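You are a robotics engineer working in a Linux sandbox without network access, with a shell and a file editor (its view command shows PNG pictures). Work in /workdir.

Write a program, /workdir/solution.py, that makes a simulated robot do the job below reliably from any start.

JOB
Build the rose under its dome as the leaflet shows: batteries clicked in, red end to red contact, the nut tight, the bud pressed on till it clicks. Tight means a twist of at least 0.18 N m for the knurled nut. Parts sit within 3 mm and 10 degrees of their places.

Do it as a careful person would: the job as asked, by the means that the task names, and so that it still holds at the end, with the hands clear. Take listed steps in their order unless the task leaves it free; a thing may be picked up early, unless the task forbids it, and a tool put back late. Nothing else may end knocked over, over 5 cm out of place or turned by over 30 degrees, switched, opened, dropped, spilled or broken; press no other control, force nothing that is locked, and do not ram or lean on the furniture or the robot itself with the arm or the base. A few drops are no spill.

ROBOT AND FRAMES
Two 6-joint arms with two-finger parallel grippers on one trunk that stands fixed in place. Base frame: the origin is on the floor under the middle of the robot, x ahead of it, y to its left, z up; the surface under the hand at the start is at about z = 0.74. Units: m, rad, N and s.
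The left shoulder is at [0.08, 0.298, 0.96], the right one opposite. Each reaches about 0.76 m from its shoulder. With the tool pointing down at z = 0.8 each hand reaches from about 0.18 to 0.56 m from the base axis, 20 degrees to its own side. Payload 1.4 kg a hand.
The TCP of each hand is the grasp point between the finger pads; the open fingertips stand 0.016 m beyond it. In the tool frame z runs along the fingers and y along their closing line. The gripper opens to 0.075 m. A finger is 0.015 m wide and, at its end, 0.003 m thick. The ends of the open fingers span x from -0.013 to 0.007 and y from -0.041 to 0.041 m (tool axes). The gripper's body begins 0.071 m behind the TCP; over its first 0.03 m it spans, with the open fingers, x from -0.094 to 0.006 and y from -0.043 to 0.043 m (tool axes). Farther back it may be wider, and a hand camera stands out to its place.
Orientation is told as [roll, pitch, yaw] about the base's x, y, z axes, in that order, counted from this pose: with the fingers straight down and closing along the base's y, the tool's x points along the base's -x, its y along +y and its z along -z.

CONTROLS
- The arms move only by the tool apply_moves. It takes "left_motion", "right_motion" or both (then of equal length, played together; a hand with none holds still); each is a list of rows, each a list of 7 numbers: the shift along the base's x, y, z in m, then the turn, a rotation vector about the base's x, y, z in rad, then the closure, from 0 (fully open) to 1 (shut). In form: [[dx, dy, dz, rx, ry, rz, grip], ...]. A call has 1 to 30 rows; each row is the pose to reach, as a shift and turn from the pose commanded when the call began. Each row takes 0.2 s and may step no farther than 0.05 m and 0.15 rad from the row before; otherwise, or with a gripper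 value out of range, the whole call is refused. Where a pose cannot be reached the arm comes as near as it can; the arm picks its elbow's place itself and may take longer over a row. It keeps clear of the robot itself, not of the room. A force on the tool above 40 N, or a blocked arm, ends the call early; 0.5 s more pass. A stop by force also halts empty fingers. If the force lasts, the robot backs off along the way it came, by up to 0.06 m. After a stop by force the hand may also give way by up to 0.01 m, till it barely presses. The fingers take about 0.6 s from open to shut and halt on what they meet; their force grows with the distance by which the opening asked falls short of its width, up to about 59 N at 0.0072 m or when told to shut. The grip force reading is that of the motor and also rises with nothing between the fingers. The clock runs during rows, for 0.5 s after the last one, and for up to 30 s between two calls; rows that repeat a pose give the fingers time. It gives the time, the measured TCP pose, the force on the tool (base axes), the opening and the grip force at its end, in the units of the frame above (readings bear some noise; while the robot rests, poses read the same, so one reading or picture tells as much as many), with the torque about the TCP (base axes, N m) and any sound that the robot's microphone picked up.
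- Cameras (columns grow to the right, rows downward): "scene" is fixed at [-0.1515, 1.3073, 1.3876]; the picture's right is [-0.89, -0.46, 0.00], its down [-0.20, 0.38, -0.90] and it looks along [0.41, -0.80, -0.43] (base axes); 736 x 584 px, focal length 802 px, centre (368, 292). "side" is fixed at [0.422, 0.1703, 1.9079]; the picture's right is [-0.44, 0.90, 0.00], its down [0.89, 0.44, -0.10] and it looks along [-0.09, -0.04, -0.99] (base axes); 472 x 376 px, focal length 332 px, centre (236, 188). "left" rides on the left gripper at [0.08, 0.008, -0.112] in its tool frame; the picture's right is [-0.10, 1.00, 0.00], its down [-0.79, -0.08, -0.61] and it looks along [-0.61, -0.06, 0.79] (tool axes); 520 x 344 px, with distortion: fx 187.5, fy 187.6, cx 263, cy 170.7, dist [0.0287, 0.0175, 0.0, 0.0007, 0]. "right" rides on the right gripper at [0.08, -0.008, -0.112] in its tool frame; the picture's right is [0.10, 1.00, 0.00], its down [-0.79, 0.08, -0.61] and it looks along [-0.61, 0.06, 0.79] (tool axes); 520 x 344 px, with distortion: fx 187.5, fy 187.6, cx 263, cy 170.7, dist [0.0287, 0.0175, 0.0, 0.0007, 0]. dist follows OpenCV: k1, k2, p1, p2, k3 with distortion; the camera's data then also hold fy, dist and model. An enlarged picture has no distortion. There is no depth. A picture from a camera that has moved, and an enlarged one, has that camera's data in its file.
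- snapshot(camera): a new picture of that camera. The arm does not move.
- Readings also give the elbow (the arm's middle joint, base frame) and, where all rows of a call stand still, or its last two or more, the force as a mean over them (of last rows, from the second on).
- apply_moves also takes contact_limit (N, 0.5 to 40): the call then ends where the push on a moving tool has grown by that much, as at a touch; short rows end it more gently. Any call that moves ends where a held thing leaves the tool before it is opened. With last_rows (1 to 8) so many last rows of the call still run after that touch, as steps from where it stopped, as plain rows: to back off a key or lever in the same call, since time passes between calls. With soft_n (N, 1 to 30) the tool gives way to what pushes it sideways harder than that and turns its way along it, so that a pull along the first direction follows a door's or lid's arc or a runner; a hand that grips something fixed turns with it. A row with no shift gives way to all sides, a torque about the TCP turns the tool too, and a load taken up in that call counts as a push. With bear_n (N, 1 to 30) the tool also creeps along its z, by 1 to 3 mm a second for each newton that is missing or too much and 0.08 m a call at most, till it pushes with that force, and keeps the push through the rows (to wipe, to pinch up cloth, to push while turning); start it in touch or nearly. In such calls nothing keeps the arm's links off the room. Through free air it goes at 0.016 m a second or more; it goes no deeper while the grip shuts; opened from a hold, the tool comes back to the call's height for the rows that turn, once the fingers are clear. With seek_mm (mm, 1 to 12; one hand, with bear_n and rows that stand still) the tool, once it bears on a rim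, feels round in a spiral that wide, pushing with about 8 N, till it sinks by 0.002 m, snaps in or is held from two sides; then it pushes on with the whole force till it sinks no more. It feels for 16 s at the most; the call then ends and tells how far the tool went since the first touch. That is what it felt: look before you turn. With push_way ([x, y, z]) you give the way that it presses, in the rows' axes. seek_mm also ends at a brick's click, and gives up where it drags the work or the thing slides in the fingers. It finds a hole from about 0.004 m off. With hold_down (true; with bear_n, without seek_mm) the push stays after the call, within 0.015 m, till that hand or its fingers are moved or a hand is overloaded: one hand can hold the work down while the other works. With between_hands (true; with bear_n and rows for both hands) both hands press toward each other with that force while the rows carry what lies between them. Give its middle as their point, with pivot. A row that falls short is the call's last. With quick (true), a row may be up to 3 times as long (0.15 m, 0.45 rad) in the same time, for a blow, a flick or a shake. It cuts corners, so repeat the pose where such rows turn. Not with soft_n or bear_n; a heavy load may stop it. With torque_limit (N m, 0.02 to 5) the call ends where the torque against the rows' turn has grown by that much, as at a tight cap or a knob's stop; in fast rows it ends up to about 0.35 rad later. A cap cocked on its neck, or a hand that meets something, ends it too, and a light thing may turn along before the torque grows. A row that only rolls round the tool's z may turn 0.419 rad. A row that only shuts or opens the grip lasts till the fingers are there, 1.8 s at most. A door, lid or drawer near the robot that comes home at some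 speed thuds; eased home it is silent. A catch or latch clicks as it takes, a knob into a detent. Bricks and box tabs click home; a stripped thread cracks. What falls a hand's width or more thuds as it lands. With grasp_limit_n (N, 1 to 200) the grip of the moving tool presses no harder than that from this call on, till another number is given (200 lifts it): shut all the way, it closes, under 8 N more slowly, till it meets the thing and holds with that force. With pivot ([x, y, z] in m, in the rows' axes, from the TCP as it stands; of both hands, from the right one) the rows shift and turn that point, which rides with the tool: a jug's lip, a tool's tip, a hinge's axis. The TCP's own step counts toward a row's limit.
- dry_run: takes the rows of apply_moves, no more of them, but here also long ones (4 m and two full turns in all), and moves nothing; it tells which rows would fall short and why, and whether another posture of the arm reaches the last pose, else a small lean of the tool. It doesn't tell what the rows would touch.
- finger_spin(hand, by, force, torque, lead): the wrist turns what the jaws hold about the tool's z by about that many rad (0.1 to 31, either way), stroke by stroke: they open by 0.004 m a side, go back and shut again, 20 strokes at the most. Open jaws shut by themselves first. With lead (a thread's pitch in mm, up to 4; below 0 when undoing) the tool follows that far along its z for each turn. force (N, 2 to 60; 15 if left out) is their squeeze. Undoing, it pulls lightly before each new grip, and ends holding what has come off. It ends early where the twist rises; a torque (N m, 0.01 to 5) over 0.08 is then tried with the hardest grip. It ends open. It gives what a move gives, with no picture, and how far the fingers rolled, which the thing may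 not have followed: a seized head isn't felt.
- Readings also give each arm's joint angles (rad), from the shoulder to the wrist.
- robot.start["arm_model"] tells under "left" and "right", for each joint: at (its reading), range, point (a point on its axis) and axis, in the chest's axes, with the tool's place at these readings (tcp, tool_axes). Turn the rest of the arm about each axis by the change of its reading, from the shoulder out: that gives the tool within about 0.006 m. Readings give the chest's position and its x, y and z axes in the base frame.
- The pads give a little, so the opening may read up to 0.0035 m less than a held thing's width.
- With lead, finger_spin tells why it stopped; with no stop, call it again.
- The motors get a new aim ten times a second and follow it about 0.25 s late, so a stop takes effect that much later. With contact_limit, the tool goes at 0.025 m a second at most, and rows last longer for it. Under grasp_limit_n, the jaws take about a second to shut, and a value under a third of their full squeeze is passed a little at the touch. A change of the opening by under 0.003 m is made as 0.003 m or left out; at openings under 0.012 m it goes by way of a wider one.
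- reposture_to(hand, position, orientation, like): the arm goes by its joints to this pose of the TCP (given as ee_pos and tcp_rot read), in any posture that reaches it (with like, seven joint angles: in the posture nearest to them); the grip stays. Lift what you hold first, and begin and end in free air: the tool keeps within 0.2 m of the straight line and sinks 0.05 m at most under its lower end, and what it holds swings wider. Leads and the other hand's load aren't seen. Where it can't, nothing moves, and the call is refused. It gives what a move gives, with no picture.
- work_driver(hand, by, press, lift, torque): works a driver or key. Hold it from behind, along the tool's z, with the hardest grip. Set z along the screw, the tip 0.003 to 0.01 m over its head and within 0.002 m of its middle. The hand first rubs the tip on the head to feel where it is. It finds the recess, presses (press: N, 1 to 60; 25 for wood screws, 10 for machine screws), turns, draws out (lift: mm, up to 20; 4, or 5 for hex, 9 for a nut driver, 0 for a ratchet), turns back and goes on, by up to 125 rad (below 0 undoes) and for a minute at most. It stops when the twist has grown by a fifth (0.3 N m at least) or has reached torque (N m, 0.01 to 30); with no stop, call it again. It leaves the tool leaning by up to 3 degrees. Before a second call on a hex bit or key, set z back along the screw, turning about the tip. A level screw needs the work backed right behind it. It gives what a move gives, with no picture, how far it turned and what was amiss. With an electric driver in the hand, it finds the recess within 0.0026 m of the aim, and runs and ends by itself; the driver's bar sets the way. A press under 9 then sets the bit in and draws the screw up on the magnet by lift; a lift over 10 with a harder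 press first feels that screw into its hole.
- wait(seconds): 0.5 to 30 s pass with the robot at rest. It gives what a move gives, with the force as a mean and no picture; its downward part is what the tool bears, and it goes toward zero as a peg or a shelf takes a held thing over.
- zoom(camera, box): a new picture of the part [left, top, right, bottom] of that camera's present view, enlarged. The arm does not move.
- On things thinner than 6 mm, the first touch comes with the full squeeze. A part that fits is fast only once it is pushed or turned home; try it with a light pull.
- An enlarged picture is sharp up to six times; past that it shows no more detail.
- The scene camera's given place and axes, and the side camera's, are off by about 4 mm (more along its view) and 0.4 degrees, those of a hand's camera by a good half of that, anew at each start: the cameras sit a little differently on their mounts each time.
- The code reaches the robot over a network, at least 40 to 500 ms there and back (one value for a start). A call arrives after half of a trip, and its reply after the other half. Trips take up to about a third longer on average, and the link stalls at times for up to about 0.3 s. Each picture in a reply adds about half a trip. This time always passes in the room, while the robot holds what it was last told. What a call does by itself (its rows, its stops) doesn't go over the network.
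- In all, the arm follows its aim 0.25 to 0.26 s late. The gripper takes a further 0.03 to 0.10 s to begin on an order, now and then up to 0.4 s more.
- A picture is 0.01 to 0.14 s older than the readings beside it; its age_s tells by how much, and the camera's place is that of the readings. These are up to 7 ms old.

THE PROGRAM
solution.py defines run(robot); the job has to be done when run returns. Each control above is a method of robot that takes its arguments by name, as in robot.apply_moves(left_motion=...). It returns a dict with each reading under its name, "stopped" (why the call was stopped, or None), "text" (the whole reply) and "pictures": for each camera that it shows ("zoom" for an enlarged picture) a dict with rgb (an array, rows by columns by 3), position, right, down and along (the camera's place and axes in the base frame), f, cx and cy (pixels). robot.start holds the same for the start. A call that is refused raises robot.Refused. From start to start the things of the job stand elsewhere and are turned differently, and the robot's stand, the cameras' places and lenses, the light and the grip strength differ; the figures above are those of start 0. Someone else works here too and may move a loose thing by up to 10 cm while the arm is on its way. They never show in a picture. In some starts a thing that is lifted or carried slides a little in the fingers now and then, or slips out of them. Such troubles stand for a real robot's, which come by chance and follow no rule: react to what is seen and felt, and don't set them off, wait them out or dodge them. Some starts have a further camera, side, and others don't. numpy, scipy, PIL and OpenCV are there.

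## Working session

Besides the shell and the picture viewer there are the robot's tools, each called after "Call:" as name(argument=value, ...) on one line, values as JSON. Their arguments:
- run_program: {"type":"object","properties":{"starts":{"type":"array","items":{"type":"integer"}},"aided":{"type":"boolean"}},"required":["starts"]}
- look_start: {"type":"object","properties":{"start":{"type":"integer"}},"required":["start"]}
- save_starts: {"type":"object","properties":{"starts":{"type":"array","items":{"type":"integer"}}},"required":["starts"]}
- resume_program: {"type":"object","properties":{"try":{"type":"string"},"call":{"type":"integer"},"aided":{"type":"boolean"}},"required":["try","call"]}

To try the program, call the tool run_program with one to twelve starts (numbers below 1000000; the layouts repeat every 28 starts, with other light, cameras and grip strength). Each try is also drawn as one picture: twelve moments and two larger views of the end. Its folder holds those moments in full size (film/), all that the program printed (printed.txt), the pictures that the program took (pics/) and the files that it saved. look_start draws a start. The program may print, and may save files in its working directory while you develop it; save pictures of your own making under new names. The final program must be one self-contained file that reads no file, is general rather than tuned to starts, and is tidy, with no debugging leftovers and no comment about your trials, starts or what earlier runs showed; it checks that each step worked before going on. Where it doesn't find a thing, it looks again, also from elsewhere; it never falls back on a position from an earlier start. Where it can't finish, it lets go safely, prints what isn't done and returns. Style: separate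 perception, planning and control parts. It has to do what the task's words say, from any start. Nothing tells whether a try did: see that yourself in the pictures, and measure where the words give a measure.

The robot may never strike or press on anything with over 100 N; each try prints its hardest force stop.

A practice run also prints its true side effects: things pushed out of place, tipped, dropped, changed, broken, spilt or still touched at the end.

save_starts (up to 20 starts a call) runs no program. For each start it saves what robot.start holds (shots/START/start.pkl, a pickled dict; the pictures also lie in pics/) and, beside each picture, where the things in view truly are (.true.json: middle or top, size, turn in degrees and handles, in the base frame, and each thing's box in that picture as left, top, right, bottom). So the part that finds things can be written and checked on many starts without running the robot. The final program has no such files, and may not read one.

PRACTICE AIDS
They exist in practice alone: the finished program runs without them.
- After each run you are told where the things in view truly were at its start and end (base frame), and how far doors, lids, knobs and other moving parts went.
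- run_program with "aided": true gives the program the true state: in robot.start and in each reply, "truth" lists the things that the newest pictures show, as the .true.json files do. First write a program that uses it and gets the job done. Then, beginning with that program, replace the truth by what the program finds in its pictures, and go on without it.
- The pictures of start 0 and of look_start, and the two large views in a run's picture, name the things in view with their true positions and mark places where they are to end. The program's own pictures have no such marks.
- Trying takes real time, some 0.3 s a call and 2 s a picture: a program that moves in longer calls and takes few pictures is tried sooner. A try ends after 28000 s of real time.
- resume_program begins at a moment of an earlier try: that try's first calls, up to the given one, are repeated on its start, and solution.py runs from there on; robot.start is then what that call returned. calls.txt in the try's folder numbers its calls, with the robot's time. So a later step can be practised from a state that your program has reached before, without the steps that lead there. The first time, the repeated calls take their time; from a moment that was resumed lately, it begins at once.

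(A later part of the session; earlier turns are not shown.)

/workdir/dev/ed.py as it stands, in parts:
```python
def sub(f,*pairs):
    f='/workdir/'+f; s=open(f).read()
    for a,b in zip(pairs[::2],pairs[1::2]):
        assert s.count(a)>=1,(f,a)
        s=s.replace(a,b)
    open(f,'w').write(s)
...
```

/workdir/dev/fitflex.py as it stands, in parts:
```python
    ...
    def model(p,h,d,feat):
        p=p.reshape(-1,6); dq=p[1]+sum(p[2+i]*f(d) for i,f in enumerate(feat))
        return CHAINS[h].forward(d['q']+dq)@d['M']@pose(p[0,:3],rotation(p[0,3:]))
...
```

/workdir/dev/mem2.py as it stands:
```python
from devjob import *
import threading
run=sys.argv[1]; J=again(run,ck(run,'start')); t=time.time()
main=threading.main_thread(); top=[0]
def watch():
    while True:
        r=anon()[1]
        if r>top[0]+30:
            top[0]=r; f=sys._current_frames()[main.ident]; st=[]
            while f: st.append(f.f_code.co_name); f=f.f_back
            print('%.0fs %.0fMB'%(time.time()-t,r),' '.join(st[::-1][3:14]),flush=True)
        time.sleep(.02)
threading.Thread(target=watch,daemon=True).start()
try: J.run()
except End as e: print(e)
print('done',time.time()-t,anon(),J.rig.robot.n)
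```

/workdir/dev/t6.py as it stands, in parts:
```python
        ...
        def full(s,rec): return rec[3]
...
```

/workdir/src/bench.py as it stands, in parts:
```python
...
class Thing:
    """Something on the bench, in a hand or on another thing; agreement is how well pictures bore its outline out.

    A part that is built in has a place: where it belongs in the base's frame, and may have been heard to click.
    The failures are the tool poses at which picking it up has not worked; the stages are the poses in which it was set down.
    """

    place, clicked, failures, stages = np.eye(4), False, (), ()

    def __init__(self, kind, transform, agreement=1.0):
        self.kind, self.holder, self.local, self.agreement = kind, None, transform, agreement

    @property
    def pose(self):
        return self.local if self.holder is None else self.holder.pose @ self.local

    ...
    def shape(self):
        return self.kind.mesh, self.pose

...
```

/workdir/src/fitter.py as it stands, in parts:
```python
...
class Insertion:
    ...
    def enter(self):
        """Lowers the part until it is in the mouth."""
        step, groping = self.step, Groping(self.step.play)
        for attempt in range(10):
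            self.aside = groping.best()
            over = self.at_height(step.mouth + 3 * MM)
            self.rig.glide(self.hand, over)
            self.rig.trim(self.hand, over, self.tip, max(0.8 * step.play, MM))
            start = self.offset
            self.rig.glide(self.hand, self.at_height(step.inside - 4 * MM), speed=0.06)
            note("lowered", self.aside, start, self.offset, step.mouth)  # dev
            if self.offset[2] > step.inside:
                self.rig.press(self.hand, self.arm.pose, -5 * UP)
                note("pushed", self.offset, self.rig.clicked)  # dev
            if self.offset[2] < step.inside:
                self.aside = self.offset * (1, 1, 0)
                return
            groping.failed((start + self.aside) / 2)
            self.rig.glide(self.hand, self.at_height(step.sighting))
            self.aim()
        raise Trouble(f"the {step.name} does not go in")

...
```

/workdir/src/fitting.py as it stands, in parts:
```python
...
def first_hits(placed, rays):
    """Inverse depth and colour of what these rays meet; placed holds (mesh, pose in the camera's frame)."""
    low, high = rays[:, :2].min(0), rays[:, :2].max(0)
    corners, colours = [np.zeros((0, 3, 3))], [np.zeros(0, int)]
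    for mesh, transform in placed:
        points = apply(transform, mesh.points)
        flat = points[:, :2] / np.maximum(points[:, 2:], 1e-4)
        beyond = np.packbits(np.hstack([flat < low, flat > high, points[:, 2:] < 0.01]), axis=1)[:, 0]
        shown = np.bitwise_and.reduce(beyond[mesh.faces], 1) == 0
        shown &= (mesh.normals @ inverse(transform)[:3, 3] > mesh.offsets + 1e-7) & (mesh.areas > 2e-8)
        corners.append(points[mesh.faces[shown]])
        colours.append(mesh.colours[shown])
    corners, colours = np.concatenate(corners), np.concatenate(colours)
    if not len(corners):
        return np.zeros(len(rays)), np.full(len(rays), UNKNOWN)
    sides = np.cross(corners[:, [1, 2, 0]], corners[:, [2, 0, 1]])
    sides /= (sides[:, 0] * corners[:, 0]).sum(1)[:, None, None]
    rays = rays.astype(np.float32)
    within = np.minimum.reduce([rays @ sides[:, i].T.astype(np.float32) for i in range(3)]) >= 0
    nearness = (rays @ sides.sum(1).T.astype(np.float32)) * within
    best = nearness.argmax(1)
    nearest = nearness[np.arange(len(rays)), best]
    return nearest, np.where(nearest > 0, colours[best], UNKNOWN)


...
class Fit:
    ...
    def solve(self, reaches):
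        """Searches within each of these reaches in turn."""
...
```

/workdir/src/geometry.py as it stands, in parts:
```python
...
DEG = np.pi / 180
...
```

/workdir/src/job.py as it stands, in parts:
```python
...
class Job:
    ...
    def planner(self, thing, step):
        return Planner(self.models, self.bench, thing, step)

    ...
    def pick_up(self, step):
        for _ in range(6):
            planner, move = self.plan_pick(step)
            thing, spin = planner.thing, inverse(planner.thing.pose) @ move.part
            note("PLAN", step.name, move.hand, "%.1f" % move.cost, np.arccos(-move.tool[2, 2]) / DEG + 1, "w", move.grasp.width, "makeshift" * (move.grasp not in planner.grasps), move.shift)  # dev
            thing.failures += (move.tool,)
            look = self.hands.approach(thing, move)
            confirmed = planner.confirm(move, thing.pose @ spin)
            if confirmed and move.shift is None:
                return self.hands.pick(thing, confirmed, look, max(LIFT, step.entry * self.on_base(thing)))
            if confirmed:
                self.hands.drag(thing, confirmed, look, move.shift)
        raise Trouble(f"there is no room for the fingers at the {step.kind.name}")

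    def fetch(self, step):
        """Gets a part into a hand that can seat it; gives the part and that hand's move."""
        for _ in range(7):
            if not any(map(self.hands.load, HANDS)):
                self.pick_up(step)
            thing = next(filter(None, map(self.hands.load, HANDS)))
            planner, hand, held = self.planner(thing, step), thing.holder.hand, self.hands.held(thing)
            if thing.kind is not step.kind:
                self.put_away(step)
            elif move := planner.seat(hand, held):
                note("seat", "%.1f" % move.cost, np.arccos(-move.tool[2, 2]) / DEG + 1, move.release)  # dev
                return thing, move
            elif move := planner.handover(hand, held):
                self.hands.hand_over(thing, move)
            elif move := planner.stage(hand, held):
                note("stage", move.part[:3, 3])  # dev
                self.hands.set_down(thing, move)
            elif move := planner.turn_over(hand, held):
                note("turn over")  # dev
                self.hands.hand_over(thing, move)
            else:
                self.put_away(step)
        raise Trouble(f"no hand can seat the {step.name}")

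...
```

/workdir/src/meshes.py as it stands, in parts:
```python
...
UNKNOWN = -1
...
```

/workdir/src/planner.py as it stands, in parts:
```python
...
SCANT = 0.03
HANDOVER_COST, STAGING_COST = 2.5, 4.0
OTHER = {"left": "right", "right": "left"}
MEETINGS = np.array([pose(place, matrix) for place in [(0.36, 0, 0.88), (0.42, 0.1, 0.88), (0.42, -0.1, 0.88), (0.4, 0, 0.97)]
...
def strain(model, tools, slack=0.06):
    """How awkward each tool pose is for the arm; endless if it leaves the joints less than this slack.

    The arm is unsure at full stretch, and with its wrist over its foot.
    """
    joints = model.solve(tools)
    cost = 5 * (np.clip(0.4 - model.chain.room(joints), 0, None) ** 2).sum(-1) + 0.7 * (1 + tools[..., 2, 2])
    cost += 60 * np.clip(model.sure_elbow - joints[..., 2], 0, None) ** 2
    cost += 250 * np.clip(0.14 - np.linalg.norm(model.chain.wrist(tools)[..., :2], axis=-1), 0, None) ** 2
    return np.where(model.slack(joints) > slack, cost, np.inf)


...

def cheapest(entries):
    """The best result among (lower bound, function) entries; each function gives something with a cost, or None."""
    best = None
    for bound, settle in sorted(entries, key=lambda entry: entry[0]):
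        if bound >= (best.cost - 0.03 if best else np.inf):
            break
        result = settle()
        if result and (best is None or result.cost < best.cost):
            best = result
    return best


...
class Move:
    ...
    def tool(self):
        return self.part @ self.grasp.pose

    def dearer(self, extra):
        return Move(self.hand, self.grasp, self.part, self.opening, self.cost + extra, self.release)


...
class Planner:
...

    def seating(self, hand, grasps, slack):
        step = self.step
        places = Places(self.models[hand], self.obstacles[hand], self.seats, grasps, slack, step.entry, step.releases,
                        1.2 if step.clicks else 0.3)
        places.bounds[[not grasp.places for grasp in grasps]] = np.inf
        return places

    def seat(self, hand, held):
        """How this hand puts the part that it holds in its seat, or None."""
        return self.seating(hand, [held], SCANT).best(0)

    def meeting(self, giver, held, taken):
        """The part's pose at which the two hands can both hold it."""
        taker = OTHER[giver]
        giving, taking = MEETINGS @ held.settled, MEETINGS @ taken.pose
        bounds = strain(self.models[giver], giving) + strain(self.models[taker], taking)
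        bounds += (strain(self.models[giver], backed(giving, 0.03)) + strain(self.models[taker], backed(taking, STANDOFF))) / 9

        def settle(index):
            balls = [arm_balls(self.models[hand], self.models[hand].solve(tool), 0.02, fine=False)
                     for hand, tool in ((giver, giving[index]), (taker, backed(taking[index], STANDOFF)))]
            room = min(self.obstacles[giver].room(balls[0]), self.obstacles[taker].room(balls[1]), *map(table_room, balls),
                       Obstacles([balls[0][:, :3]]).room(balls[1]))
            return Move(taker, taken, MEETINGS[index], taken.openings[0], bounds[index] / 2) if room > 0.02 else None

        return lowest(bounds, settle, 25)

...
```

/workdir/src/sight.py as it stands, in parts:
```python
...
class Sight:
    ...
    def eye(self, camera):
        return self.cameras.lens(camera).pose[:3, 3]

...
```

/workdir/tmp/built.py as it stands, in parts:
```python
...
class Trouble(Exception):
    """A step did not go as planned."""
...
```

```bash
cd /workdir; cat tmp/mem2.txt; cat src/scout.py src/skills.py
```

```text
0s 106MB hardest_first <lambda> cost __init__ arm_balls hand_balls fingers_shape __init__
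3s 141MB moved_things colour_shares meets first_hits
3s 187MB moved_things colour_shares meets first_hits
6s 225MB moved_things colour_shares meets first_hits
8s 270MB moved_things colour_shares meets first_hits
10s 319MB moved_things colour_shares meets first_hits
15s 351MB moved_things colour_shares meets first_hits
27s 394MB fetch stage __init__ reach strain solve
27s 436MB fetch stage __init__ reach strain solve
27s 470MB fetch stage __init__ reach strain solve solve
27s 523MB fetch stage __init__ reach strain solve solve cross
import numpy as np
from geometry import *
from kinematics import *
from shapes import *
from spotting import *
from bench import *
from control import *
from sight import *
from skills import *
from survey import *

# ----------------------------------------------------------------------------
# Noticing that things have moved, and finding them again.
# ----------------------------------------------------------------------------
STRAY = 0.14


class Scout:
    def __init__(self, hands):
        self.hands, self.rig, self.bench, self.sight = hands, hands.rig, hands.bench, hands.sight
        self.cameras, self.shown = self.sight.cameras, {}

    def colour_shares(self, view, thing):
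        """How surely each point on a thing shows in its own colour; nan where it is hidden."""
        mesh = thing.kind.mesh
        points, faces = mesh.scatter(max(3 * MM, mesh.radius / 20))
        solid = mesh.colours[faces] != GLASS
        points, colours = apply(thing.pose, points[solid]), mesh.colours[faces[solid]]
        clear = view.shows(points) & ~meets(view, points, [other.shape for other in self.bench.things], 3 * MM)[0]
        shares = view.palette(view.sample(view.project(points)[None])[0])[np.arange(len(points)), colours]
        return np.where(clear, shares, np.nan)

    def moved_things(self):
        """The loose things that have lost their colour in a fixed camera's picture since they last showed in it."""
        view, moved = self.cameras.take("scene"), []
        for thing in self.bench.things:
            if thing.holder is None and thing.kind is not LEAFLET:
                shares = self.colour_shares(view, thing)
                place, before = self.shown.get(thing, (thing.middle, shares))
                if np.linalg.norm(place - thing.middle) > 4 * MM:
                    place, before = thing.middle, shares
                both = np.isfinite(shares + before)
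                if before[both].sum() > max(4, 0.2 * np.nansum(before)) and shares[both].sum() < 0.55 * before[both].sum():
                    note("moved", thing.kind.name, "%.1f %.1f" % (before[both].sum(), shares[both].sum()))  # dev
                    moved.append(thing)
                self.shown[thing] = place, np.where(np.isfinite(shares), shares, before)
        return moved

    def empty_hands(self):
        return [hand for hand in HANDS if not self.hands.load(hand)]

    def views_round(self, marks, points, count):
        """Pictures of these points from so many lookouts of each empty hand, and from the fixed cameras."""
        views = []
        for hand in self.empty_hands():
            self.hands.rise(hand)
            self.hands.park(hand)
        for hand in self.empty_hands():
            for _ in range(count):
                if self.hands.post(hand, marks, [view.pose[:3, 3] for view in views], -0.1):
                    views += filter(None, [self.cameras.enlarge(hand, points)])
            self.hands.park(hand)
        return views + list(filter(None, [self.cameras.enlarge(camera, points) for camera in self.cameras.fixed]))

    def views_of_bench(self, swing):
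        """The first round of pictures again, with the arms swung aside by this angle."""
        views = []
        for hand in self.empty_hands():
            for posture in SURVEY_POSTURES + swing * np.eye(6)[0]:
                if self.hands.travel(hand, posture):
                    views += self.cameras.beyond_fingers(hand)
            self.hands.park(hand)
        return views + [view for camera in self.cameras.fixed for view in self.cameras.tiles(camera, BENCH, 2.6)]

    def take_in(self, views, low, high, lost=None):
        """Brings the bench up to date with what these views show of a stretch of it."""
        bench, bases = self.bench, self.bench.of(BASE)
        self.cameras.calibration.pin(views)
        before = list(bench.things)
        bench.drop_unseen(views, low, high, lost)
        chart = Chart(views, low, high)
        bench.find_flat_things(chart)
        bench.find_tall_things(chart)
        bench.find_small_parts(chart)
        for thing in bench.of(BASE) + bench.of(CALYX):
            if thing not in before:
                thing.pose = spun_to_marks(thing.kind, thing.pose, best_views(views, thing.middle, thing.kind.mesh.radius, 8))
        for old in bases:
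            for new in bench.of(BASE):
                old.pose = new.pose
                bench.things.remove(new)
            bench.things.append(old)
        for thing in bench.things:  # dev
            if thing not in before:  # dev
                note("found", thing.kind.name, "%.2f" % thing.agreement, thing.middle, thing.kind.unrest(thing.pose) / DEG + 1)  # dev

    def views_of_base(self):
        base = self.bench.of(BASE)[0]
        return self.views_round(marks_on(base) + 0.02 * UP, np.vstack([box(base.middle, 0.09), base.middle + 0.14 * UP]), 3)

    def search_base(self, kind):
        if self.bench.of(BASE) and kind is not DOME:
            middle, views = self.bench.of(BASE)[0].middle[:2], self.views_of_base()
            self.cameras.calibration.pin(views)
            self.bench.find_on_base(kind, Chart(views, middle - 0.09, middle + 0.09))
            for thing in self.bench.of(kind):  # dev
                note("on base?", thing.kind.name, "%.2f" % thing.agreement, thing.middle)  # dev

    def search(self, kind, lost=None, in_seat=bool):
        """Looks round where a thing was lost, over the whole bench, in its seat and on the base; tells whether none is lacking.

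        The bench goes first, since a part is easily mistaken among the rose's own.
        """
        if lost:
            spot = np.r_[lost.middle[:2], TABLE_HEIGHT + 0.01]
            marks = spot + np.stack(np.meshgrid(*[np.linspace(-0.07, 0.07, 5)] * 2, [0]), -1).reshape(-1, 3)
            reach = STRAY + (kind.mesh.radius if kind in UPRIGHT else 0)
            points = np.vstack([box(spot, reach)[[0, 1, 3, 4]], spot + 2 * kind.mesh.middle])
            self.take_in(self.views_round(marks, points, 3), spot[:2] - reach, spot[:2] + reach, lost)
        for swing in (0.0, 0.15):
            if self.bench.lacks(kind):
                self.take_in(self.views_of_bench(swing), BENCH_LOW, BENCH_HIGH)
            if self.bench.lacks(kind) and not in_seat():
                self.search_base(kind)
        return not self.bench.lacks(kind)

    def lies_elsewhere(self, thing):
        """Whether one more loose thing of a built-in part's kind turns up, and not in that part's place."""
        self.bench.things.remove(thing)
        try:
            self.search(thing.kind, thing)
        finally:
            self.bench.things = [other for other in self.bench.things
                                 if other.kind is not thing.kind or np.linalg.norm(other.middle - thing.middle) > 4 * MM] + [thing]
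        return len(self.bench.of(thing.kind)) > thing.kind.count
import itertools
from contextlib import suppress
import numpy as np
from geometry import *
from kinematics import *
from shapes import *
from control import *
from collision import *
from grasps import *
from planner import *
from sight import *
from leaflet import *

# ----------------------------------------------------------------------------
# Picking up, handing over and setting down.
# ----------------------------------------------------------------------------
GRIP_FORCES = {LARGE_RING: 20, SMALL_RING: 20, PETAL: 40}
WEIGHTS = {DOME: 1.8}
DRAG_FORCE = 3
EMPTY = 0.4 * MM
LOOKOUTS = np.array(list(itertools.product((0.22, 0.36, 0.5), (-0.1, 0.08, 0.26, 0.44, 0.6), (0.98, 1.1))))


class Missing(Trouble):
    """A thing has to be looked for again."""

    def __init__(self, thing, why="is not where it was"):
        super().__init__(f"the {thing.kind.name} {why}")
        self.thing = thing


class Hands:
    """What the two hands do with one part at a time."""

    def __init__(self, rig, sight, bench):
        self.rig, self.sight, self.bench, self.arms = rig, sight, bench, rig.arms
        self.grasp = None

    def load(self, hand):
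        return next((thing for thing in self.bench.things if thing.holder is self.arms[hand]), None)

    def body(self, hand, joints=None, first=0):
        arm, load = self.arms[hand], self.load(hand)
        return arm_balls(arm.model, arm.joints if joints is None else joints, arm.width,
                         load and load_balls(load.kind, load.local), fine=False, first=first)

    def router(self, hand, opening=0.0):
        arm, load = self.arms[hand], self.load(hand)
        obstacles = Obstacles.of([thing.shape for thing in self.bench.things if thing is not load],
                                 self.body(OTHER[hand])[:, :3])
        return Router(arm.model, obstacles, max(arm.width, opening), load and load_balls(load.kind, load.local))

    def travel(self, hand, joints, opening=None):
        """Moves a hand to a posture, clear of everything; tells whether there was a way."""
        arm, load = self.arms[hand], self.load(hand)
        if abs(joints - arm.joints).max() < 0.06 and opening is None:
            return True
        router = self.router(hand, opening or 0.0)
        if router.width > arm.width + 4 * MM and router.room(arm.joints) < 4 * MM:
            for higher in router.raised(arm.joints, 0.05):
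                self.travel(hand, higher)
        path = router.route(arm.joints, joints)
        if path:
            self.rig.follow({hand: path}, 0.6 if load and load.kind is DOME else 1.0, opening)
            self.rig.regain(hand)
        return bool(path)

    def rise(self, hand, height=None):
        """Lifts a hand straight up: so far, or else until it is higher than anything on the bench."""
        arm = self.arms[hand]
        height = height or TABLE_HEIGHT + 0.22 - arm.pose[2, 3]
        router = self.router(hand)
        router.ends = [(arm.joints, router.room(arm.joints))]
        for higher in router.raised(arm.joints, height) if height > 0.01 else ():
            if router.clear(arm.joints, higher):
                self.rig.follow({hand: [higher]}, 0.7)

    def park(self, hand):
        """Takes a hand out of the way; the other one goes first if it has to."""
        if not (self.travel(hand, PARKED) or self.travel(OTHER[hand], PARKED) and self.travel(hand, PARKED)):
            raise Trouble(f"no clear way for the {hand} arm")

    def reach(self, hand, tool, opening=None):
        """Brings a hand to a pose; the other one makes way if it is empty."""
        joints, other = self.arms[hand].model.solve(tool), OTHER[hand]
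        if self.arms[hand].model.slack(joints) < -0.01:
            raise Trouble(f"the {hand} arm cannot reach there")
        crowded = not self.load(other) and Obstacles([self.body(other)[:, :3]]).room(self.body(hand, joints), 0.09) < 0.08
        if crowded or not self.travel(hand, joints, opening):
            if not self.load(other):
                self.park(other)
            if not self.travel(hand, joints, opening):
                raise Trouble(f"no clear way for the {hand} arm")

    def post(self, hand, marks, eyes, better_than=0.0):
        """Takes a hand's camera to where it adds most to the views of these marks from these places, if there is such a place."""
        arm = self.arms[hand]
        spots = LOOKOUTS * (1, arm.chain.side, 1)
        tools = np.array([pose(spot, frame(way, np.cross(UP, way))) @ turn(UP, roll)
                          for spot, way in zip(spots, marks.mean(0) - spots) for roll in (-0.9, 0, 0.9)])
        postures = arm.model.solve(tools[strain(arm.model, tools, 0.12) < 1.3])
        router, other = self.router(hand), Obstacles([self.body(OTHER[hand])[:, :3]])
        merits = np.array([self.sight.worth_from(hand, joints, marks, eyes) - 0.12 * abs(joints - arm.joints) @ Router.WEIGHTS
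                           for joints in postures])
        return any(other.room(self.body(hand, joints), 0.07) > 0.06 and router.room(joints) > Router.MARGIN - MM
                   and self.travel(hand, joints) for joints in postures[np.argsort(-merits)[:sum(merits > better_than)]])

    def watch(self, main, marks, wanted=0.45):
        """Posts the other hand's camera where it sees these marks from a second side, if no camera does."""
        best = self.sight.witnesses(main, marks)[0][1]
        if best < wanted:
            self.post(OTHER[main], marks, [self.sight.eye(main)], best)

    def held(self, thing):
        """The grasp by which a part is now held."""
        width = np.clip(self.grasp.width, thing.holder.width, thing.holder.width + 3.5 * MM)
        return Grasp(thing.kind, inverse(thing.local), width, places=self.grasp.places, passes=self.grasp.passes)

    def take(self, hand, thing, grasp):
        """Shuts the fingers on a part; tells whether they found it."""
        arm = self.arms[hand]
        with suppress(Trouble):
            self.rig.shut(hand, GRIP_FORCES.get(thing.kind, 200) / (2 if thing.kind is PETAL and grasp.width > 0.02 else 1))
        note("shut", arm.width, self.rig.reply[hand + "_grip_force"])  # dev
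        return arm.width > EMPTY and abs(arm.width - grasp.width) < (5 if grasp.places else 15) * MM

    def check_hold(self, thing):
        """Finds how the part sits in the fingers; tells whether it was seen there."""
        arm, points = thing.holder, box(thing.middle, thing.kind.mesh.radius + 5 * MM)
        if arm.width < EMPTY:
            thing.put_on(None, thing.pose)
            arm.weight = 0.0
            raise Missing(thing)
        for others in (1, 3):
            views = self.sight.pictures(arm.hand, marks_on(thing), points, others)
            look = self.sight.locate(views, thing, {thing: loose(thing.kind, 2 * MM)}, swung(thing))
            note("hold", look, thing)  # dev
            if look.agreement(thing) > POSSIBLE:
                return bool(look.adopt())
            self.watch(arm.hand, marks_on(thing), 1.0)
        return False

    def close_in(self, hand, goal):
        """Brings the open fingers round a part; if they end up aside, they go back and come again."""
        arm, start, aim = self.arms[hand], self.arms[hand].pose, goal
        for tolerance in (2.2 * MM, 2.6 * MM, 3.2 * MM):
            self.rig.glide(hand, backed(aim, 0.02), aim)
            miss = apply(goal, FINGERTIP * UP) - apply(arm.pose, FINGERTIP * UP)
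            note("at grasp", -miss, "elbow %.2f" % arm.joints[2])  # dev
            if np.linalg.norm(miss) < tolerance:
                return
            self.rig.glide(hand, backed(aim, 0.02))
            if np.linalg.norm(miss) > 7 * MM:
                break
            aim = shifted(aim, 0.5 * miss)
        self.rig.glide(hand, start)
        arm.command_known = False
        raise Trouble(f"something is in the way of the {hand} hand")

    def spot(self, hand, thing):
        """Finds a part that lies before this hand; gives the look."""
        views = self.sight.pictures(hand, marks_on(thing), box(thing.middle, thing.kind.mesh.radius + 8 * MM))
        doubts = {thing: loose(thing.kind, 2 * MM, 5 * DEG)}
        look = self.sight.locate(views, thing, doubts)
        note("before pick", look, thing)  # dev
        if thing.kind is STEM and thing.pose[2, 2] < 0.7:
            reverse = look.links[thing].pose @ at(z=112, pitch=180)
            look = max(look, self.sight.examine(views, doubts, guesses={thing: reverse}), key=lambda look: look.agreement(thing))
            note("either way", look, thing)  # dev
        if look.agreement(thing) < POSSIBLE:
            raise Missing(thing)
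        return look.adopt()

    def approach(self, thing, move):
        self.reach(move.hand, backed(move.tool, STANDOFF), move.opening)
        return self.spot(move.hand, thing)

    def pick(self, thing, move, look, height=LIFT):
        hand, arm = move.hand, self.arms[move.hand]
        if abs(arm.width - move.opening) > 2 * MM:
            self.rig.open_to(hand, move.opening)
        goal = look.correction(arm) @ move.tool
        self.close_in(hand, goal)
        miss = difference(arm.pose, goal)[:3] @ goal[:3, :3] * (1, 0, 1)
        if not self.take(hand, thing, move.grasp):
            self.let_go(hand, thing, move.opening)
            raise Trouble(f"the fingers missed the {thing.kind.name}")
        self.grasp, arm.weight, thing.failures = move.grasp, WEIGHTS.get(thing.kind, 0.0), ()
        spin = inverse(move.part) @ thing.pose if thing.kind.symmetry else np.eye(4)
        thing.put_on(arm, arm.pose @ pose(-miss) @ inverse(move.grasp.settled) @ spin)
        self.rig.glide(hand, *self.lifts(arm, height))
        self.check_hold(thing)

    def drag(self, thing, move, look, shift):
        arm = self.arms[move.hand]
        goal = look.correction(arm) @ move.tool
        self.rig.glide(arm.hand, shifted(backed(goal, 0.01), 6 * MM * UP), goal)
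        note("on it", difference(arm.pose, goal))  # dev
        self.rig.wipe(arm.hand, shifted(goal, shift), DRAG_FORCE)
        note("dragged", difference(arm.pose, shifted(goal, shift)))  # dev
        thing.pose, thing.failures = shifted(thing.pose, shift), ()
        self.rig.glide(arm.hand, shifted(arm.pose, 0.012 * UP), shifted(backed(arm.pose, 0.03), 0.02 * UP))
        self.spot(arm.hand, thing)

    def lifts(self, arm, height):
        """The poses by which a part is lifted clear; it is drawn in if the arm is at full stretch."""
        first = arm.eased(shifted(arm.pose, (height - LIFT / 2) * UP))
        inward = unit((arm.chain.foot - first[:3, 3]) * (1, 1, 0))
        tops = np.array([shifted(first, LIFT / 2 * (UP + inward * share)) for share in (0, 0.5, 1, 2)])
        return [first, *tops[arm.model.slack(arm.model.solve(tops)) > 0.02][:1]]

    def let_go(self, hand, thing, opening):
        """Opens the fingers and draws them back until they are clear of the part."""
        arm = self.arms[hand]
        self.rig.unload(hand)
        self.rig.open_to(hand, opening)
        part, back = Obstacles([surface(*thing.shape)]), backed(arm.pose, 0.02)
        for distance in (0.03, 0.045, 0.06, 0.08):
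            if arm.model.slack(arm.model.solve(backed(arm.pose, distance))) > 0:
                back = backed(arm.pose, distance)
                if part.room(moved(back, hand_balls(0.0, False))) > 8 * MM:
                    break
        self.rig.glide(hand, back, speed=0.4)

    def hand_over(self, thing, move):
        giver, taker = thing.holder, self.arms[move.hand]
        self.reach(giver.hand, move.part @ inverse(thing.local))
        self.reach(taker.hand, backed(thing.pose @ move.grasp.pose, STANDOFF), move.opening)
        points = box(thing.middle, thing.kind.mesh.radius + 8 * MM)
        look = self.sight.locate(self.sight.pictures(taker.hand, marks_on(thing), points, 2), thing,
                                 {thing: loose(thing.kind, 1.5 * MM, 4 * DEG)})
        note("before handover", look, thing)  # dev
        if look.agreement(thing) < POSSIBLE:
            raise Trouble(f"the {thing.kind.name} is not seen in the fingers")
        look.adopt()
        self.close_in(taker.hand, look.correction(taker) @ inverse(look.correction(giver)) @ thing.pose @ move.grasp.pose)
        if not self.take(taker.hand, thing, move.grasp):
            self.let_go(taker.hand, thing, move.opening)
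            raise Trouble(f"the {taker.hand} hand missed the {thing.kind.name}")
        opening, self.grasp = self.grasp.width + 12 * MM, move.grasp
        thing.put_on(taker, taker.pose @ inverse(move.grasp.settled))
        self.let_go(giver.hand, thing, opening)
        self.check_hold(thing)

    def set_down(self, thing, move):
        arm = thing.holder
        goal = move.part @ inverse(thing.local)
        self.reach(arm.hand, shifted(goal, LIFT * UP))
        self.rig.glide(arm.hand, shifted(goal, -1.5 * MM * UP))
        thing.put_on(None, move.part)
        thing.stages += (move.part,)
        self.let_go(arm.hand, thing, move.opening)
```

```bash
cd /workdir; export OMP_NUM_THREADS=1; cat > dev/t.py <<'E'
from ed import *
sub('src/fitting.py','''        return np.zeros(len(rays)), np.full(len(rays), UNKNOWN)
''','''        return np.zeros(len(rays)), np.full(len(rays), UNKNOWN)
    if len(rays) * len(corners) > 2e6:
        return tuple(map(np.concatenate, zip(*[first_hits(placed, half) for half in np.array_split(rays, 2)])))
''')
sub('src/planner.py','''    joints = model.solve(tools)
    cost = 5 *''','''    if tools.size > 16 * POSES_AT_ONCE:
        halves = np.array_split(tools.reshape(-1, 4, 4), 2)
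        return np.concatenate([strain(model, half, slack) for half in halves]).reshape(tools.shape[:-2])
    joints = model.solve(tools)
    cost = 5 *''',
'''HANDOVER_COST, STAGING_COST = 2.5, 4.0
''','''HANDOVER_COST, STAGING_COST, MISFIT_COST = 2.5, 4.0, 2.0
POSES_AT_ONCE = 10000
''',
'''    def seating(self, hand, grasps, slack):
        step = self.step
''','''    def seating(self, hand, grasps, slack):
        """The choices of seating the part; those with the hand leaning as it did in a misfit are dearer."""
        step = self.step
''',
'''        places.bounds[[not grasp.places for grasp in grasps]] = np.inf
        return places
''','''        places.bounds[[not grasp.places for grasp in grasps]] = np.inf
        leans = lean_of(self.seats[0] @ np.array([grasp.settled for grasp in grasps]))
        for failed_hand, failed in self.thing.misfits:
            places.bounds[(abs(leans - lean_of(failed)) < 15 * DEG) & (failed_hand == hand)] += MISFIT_COST
        return places
''',
'''def cheapest(entries):''','''def lean_of(tools):
    """How far the fingers point away from straight down."""
    return np.arccos(np.clip(-tools[..., 2, 2], -1, 1))


def cheapest(entries):''',
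'''    def meeting(self, giver''','''    def outdone(self, move):
        """Whether, after a misfit, it is better to take the part another way than to seat it by this move."""
        ways = [(self.handover, HANDOVER_COST), (self.stage, 1.0)] if self.thing.misfits else []
        return any((other := way(move.hand, move.grasp)) and other.cost + extra < move.cost for way, extra in ways)

    def meeting(self, giver''')
sub('src/bench.py','''    The failures are the tool poses at which picking it up has not worked; the stages are the poses in which it was set down.
    """

    place, clicked, failures, stages = np.eye(4), False, (), ()''','''    The failures are the tool poses at which picking it up has not worked, and the misfits the hands and tool poses
    with which it did not go in; the stages are the poses in which it was set down.
    """

    place, clicked, failures, misfits, stages = np.eye(4), False, (), (), ()''')
sub('src/fitter.py','''        raise Trouble(f"the {step.name} does not go in")''','''        self.thing.misfits += ((self.hand, self.arm.pose),)
        raise Trouble(f"the {step.name} does not go in")''')
sub('src/job.py','''            elif move := planner.seat(hand, held):''','''            elif (move := planner.seat(hand, held)) and not planner.outdone(move):''',
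'''np.arccos(-move.tool[2, 2]) / DEG + 1, "w"''','''lean_of(move.tool) / DEG + 1, "w"''')
E
cat tmp/mem2.txt | tail -5; pgrep -f mem2.py; cat src/grasps.py | sed -n 1,125p
```

```text
27s 470MB fetch stage __init__ reach strain solve solve
27s 523MB fetch stage __init__ reach strain solve solve cross
right petal: the fingers missed the petal
back petal: the right arm cannot reach there
66s 554MB fetch stage __init__ reach strain solve solve _sum
16509
16510
from functools import lru_cache
import itertools
import cv2
import numpy as np
from geometry import *
from shapes import *
from robotshape import *
from collision import *

# ----------------------------------------------------------------------------
# Ways to hold each kind of part.
# ----------------------------------------------------------------------------
STANDOFF = 0.045
TIP = np.array([0.9 * MM, 0, FINGERTIP])


def backed(tools, distance):
    """Tool poses drawn back along their fingers."""
    return tools @ pose(-distance * UP)


class Grasp:
    """A tool pose in the part's frame; settled is where it is once the part has swivelled into line with the pads."""

    def __init__(self, kind, transform, width, cost=0.0, settled=None, gaps=(7, 4.5, 2.8), places=True, passes=False):
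        self.kind, self.pose, self.width, self.cost = kind, transform, width, cost
        self.settled = transform if settled is None else settled
        self.places, self.passes = places, passes
        self.openings = [min(width + 2 * gap * MM, FULL_OPENING) for gap in gaps]

    @lru_cache(4096)
    def fits(self, opening):
        """Whether the fingers get round the part at this opening, and shut on it where they should."""
        if not opening:
            return True
        part = own_surface(self.kind)
        coming = moved(np.array([backed(self.pose, back) for back in (0, 0.01, 0.025)]), hand_balls(round(opening, 3)))
        shut = moved(self.settled, hand_balls(round(self.width + 3 * MM, 3)))
        return part.room(coming, 2 * MM).min() > 1.5 * MM and part.room(shut, 2 * MM) > 0.6 * MM


@lru_cache
def own_surface(kind):
    return Obstacles([surface(kind.mesh, np.eye(4))])


def pinch(centre, closing, approach, depth):
    """The tool pose with the fingertips this many millimetres beyond a point."""
    return pose(np.asarray(centre) * MM, frame(approach, closing)) @ at(0.45 * depth - 0.9, 0, depth - FINGERTIP / MM)


def on_pad(across, along):
    """Whether places, counted from the middle of a finger's end, lie on its face."""
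    return (across < 5.3 * MM) & (across > 0.9 * along - 5.3 * MM) & (along <= 0)


def squared_up(kind, tool):
    """The tool pose near this one at which the fingers shut furthest on a thin part, and the width between them."""
    slopes = np.stack(np.meshgrid(*[np.linspace(-0.4, 0.4, 33)] * 2), -1).reshape(-1, 2)
    for _ in range(2):
        points = apply(inverse(tool), kind.mesh.scatter(MM)[0]) - TIP
        points = points[on_pad(points[:, 0], points[:, 2])]
        middle = points.mean(0)
        sides = points[:, 1] - slopes @ (points - middle)[:, [0, 2]].T
        highs, lows = (sides + 0.05 * points[:, 2]).max(1), (sides - 0.05 * points[:, 2]).min(1)
        best = (highs - lows).argmin()
        centre = TIP + (middle[0], (highs + lows)[best] / 2, middle[2])
        tool = tool @ pose(centre, rotation([-slopes[best, 1], 0, slopes[best, 0]])) @ pose(-centre * (1, 0, 1))
    return tool, (highs - lows)[best]


def across_axis(kind, width, spots, tilts, yaws=(0,), **options):
    """Pinches across the part's axis; spots are (height, depth) in order of merit, tilt 0 comes from the top."""
    return [Grasp(kind, at(yaw=yaw) @ at(z=height, pitch=tilt) @ pinch((0, 0, 0), Y_AXIS, -UP, depth), width * MM,
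                  0.15 * rank, **options)
            for (rank, (height, depth)), tilt, yaw in itertools.product(enumerate(spots), tilts, yaws)]


def tab_pinches():
    """A petal is light and swivels into line when its tab is pinched askew."""
    grasps = []
    for straight in across_axis(PETAL, 4, [(-6, 4), (-6, 2.2)], range(-180, 180, 15), (0, 180)):
        for twist, roll in itertools.product(range(-30, 31, 15), (-18, 0, 18)):
            askew = at(z=13) @ at(yaw=twist, roll=roll) @ at(z=-13)
            grasps.append(Grasp(PETAL, straight.pose @ askew, 4 * MM, straight.cost + (twist / 35) ** 2 + (roll / 25) ** 2,
                                straight.pose, (8, 5.5, 3.5), places=False))
    return grasps


def edge_pinches():
    """Across a petal's whole width."""
    edge = petal_wall(0.7, 1.0)
    straight = [Grasp(PETAL, at(edge[0], 0, edge[2]) @ at(yaw=yaw, pitch=tilt) @ pinch((0, 0, 0), Y_AXIS, -UP, depth),
                      44 * MM, 1.2 + 0.2 * (depth < 4), places=False)
                for yaw in (0, 180) for tilt in range(-180, 180, 15) for depth in (5, 2.5)]
    return straight


def wall_pinches():
    grasps = []
    for up, across, slant, side in itertools.product((0.75, 0.86), (0, -0.35, 0.35, -0.65, 0.65), range(-80, 81, 20), (1, -1)):
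        centre, higher, beside = petal_wall(np.array([0, 0.01, 0]) + up, np.array([0, 0, 0.01]) + across)
        normal = unit(np.cross(beside - centre, higher - centre))
        approach = rotation(normal * slant * DEG) @ (np.cross(normal, np.cross(normal, UP)))
        tool, width = squared_up(PETAL, pinch(centre, side * normal, approach, 4))
        if width < 4.5 * MM:
            grasps.append(Grasp(PETAL, tool, width + 0.5 * MM, 100 * width + 0.3 * (slant / 80) ** 2, gaps=(6, 4), passes=True))
    return grasps


def blade_pinches():
    slope = at(35, 0, 20, pitch=-10)
    pinches = [squared_up(LEAF, slope @ at(yaw=yaw) @ pinch((0, 0, 0), side * UP, -X_AXIS, 3))
               for yaw in range(-100, 101, 20) for side in (1, -1)]
    return [Grasp(LEAF, tool, width + 0.5 * MM, 0.5 + 100 * width, passes=True) for tool, width in pinches]


def presses(kind):
    """Holds for pressing a part home, counted from its top: the bud is pinched, else the shut fingertips are set on it."""
    if kind is BUD:
        return across_axis(kind, 17, [(-8.3, 3), (-7.3, 3)], range(-75, 76, 5))
    return [Grasp(kind, at(pitch=tilt) @ pinch((0, 0, 0), Y_AXIS, -UP, 0) @ at(np.clip(tilt / 8, -4, 4)), 0.0)
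            for tilt in range(-70, 71, 10)]
```

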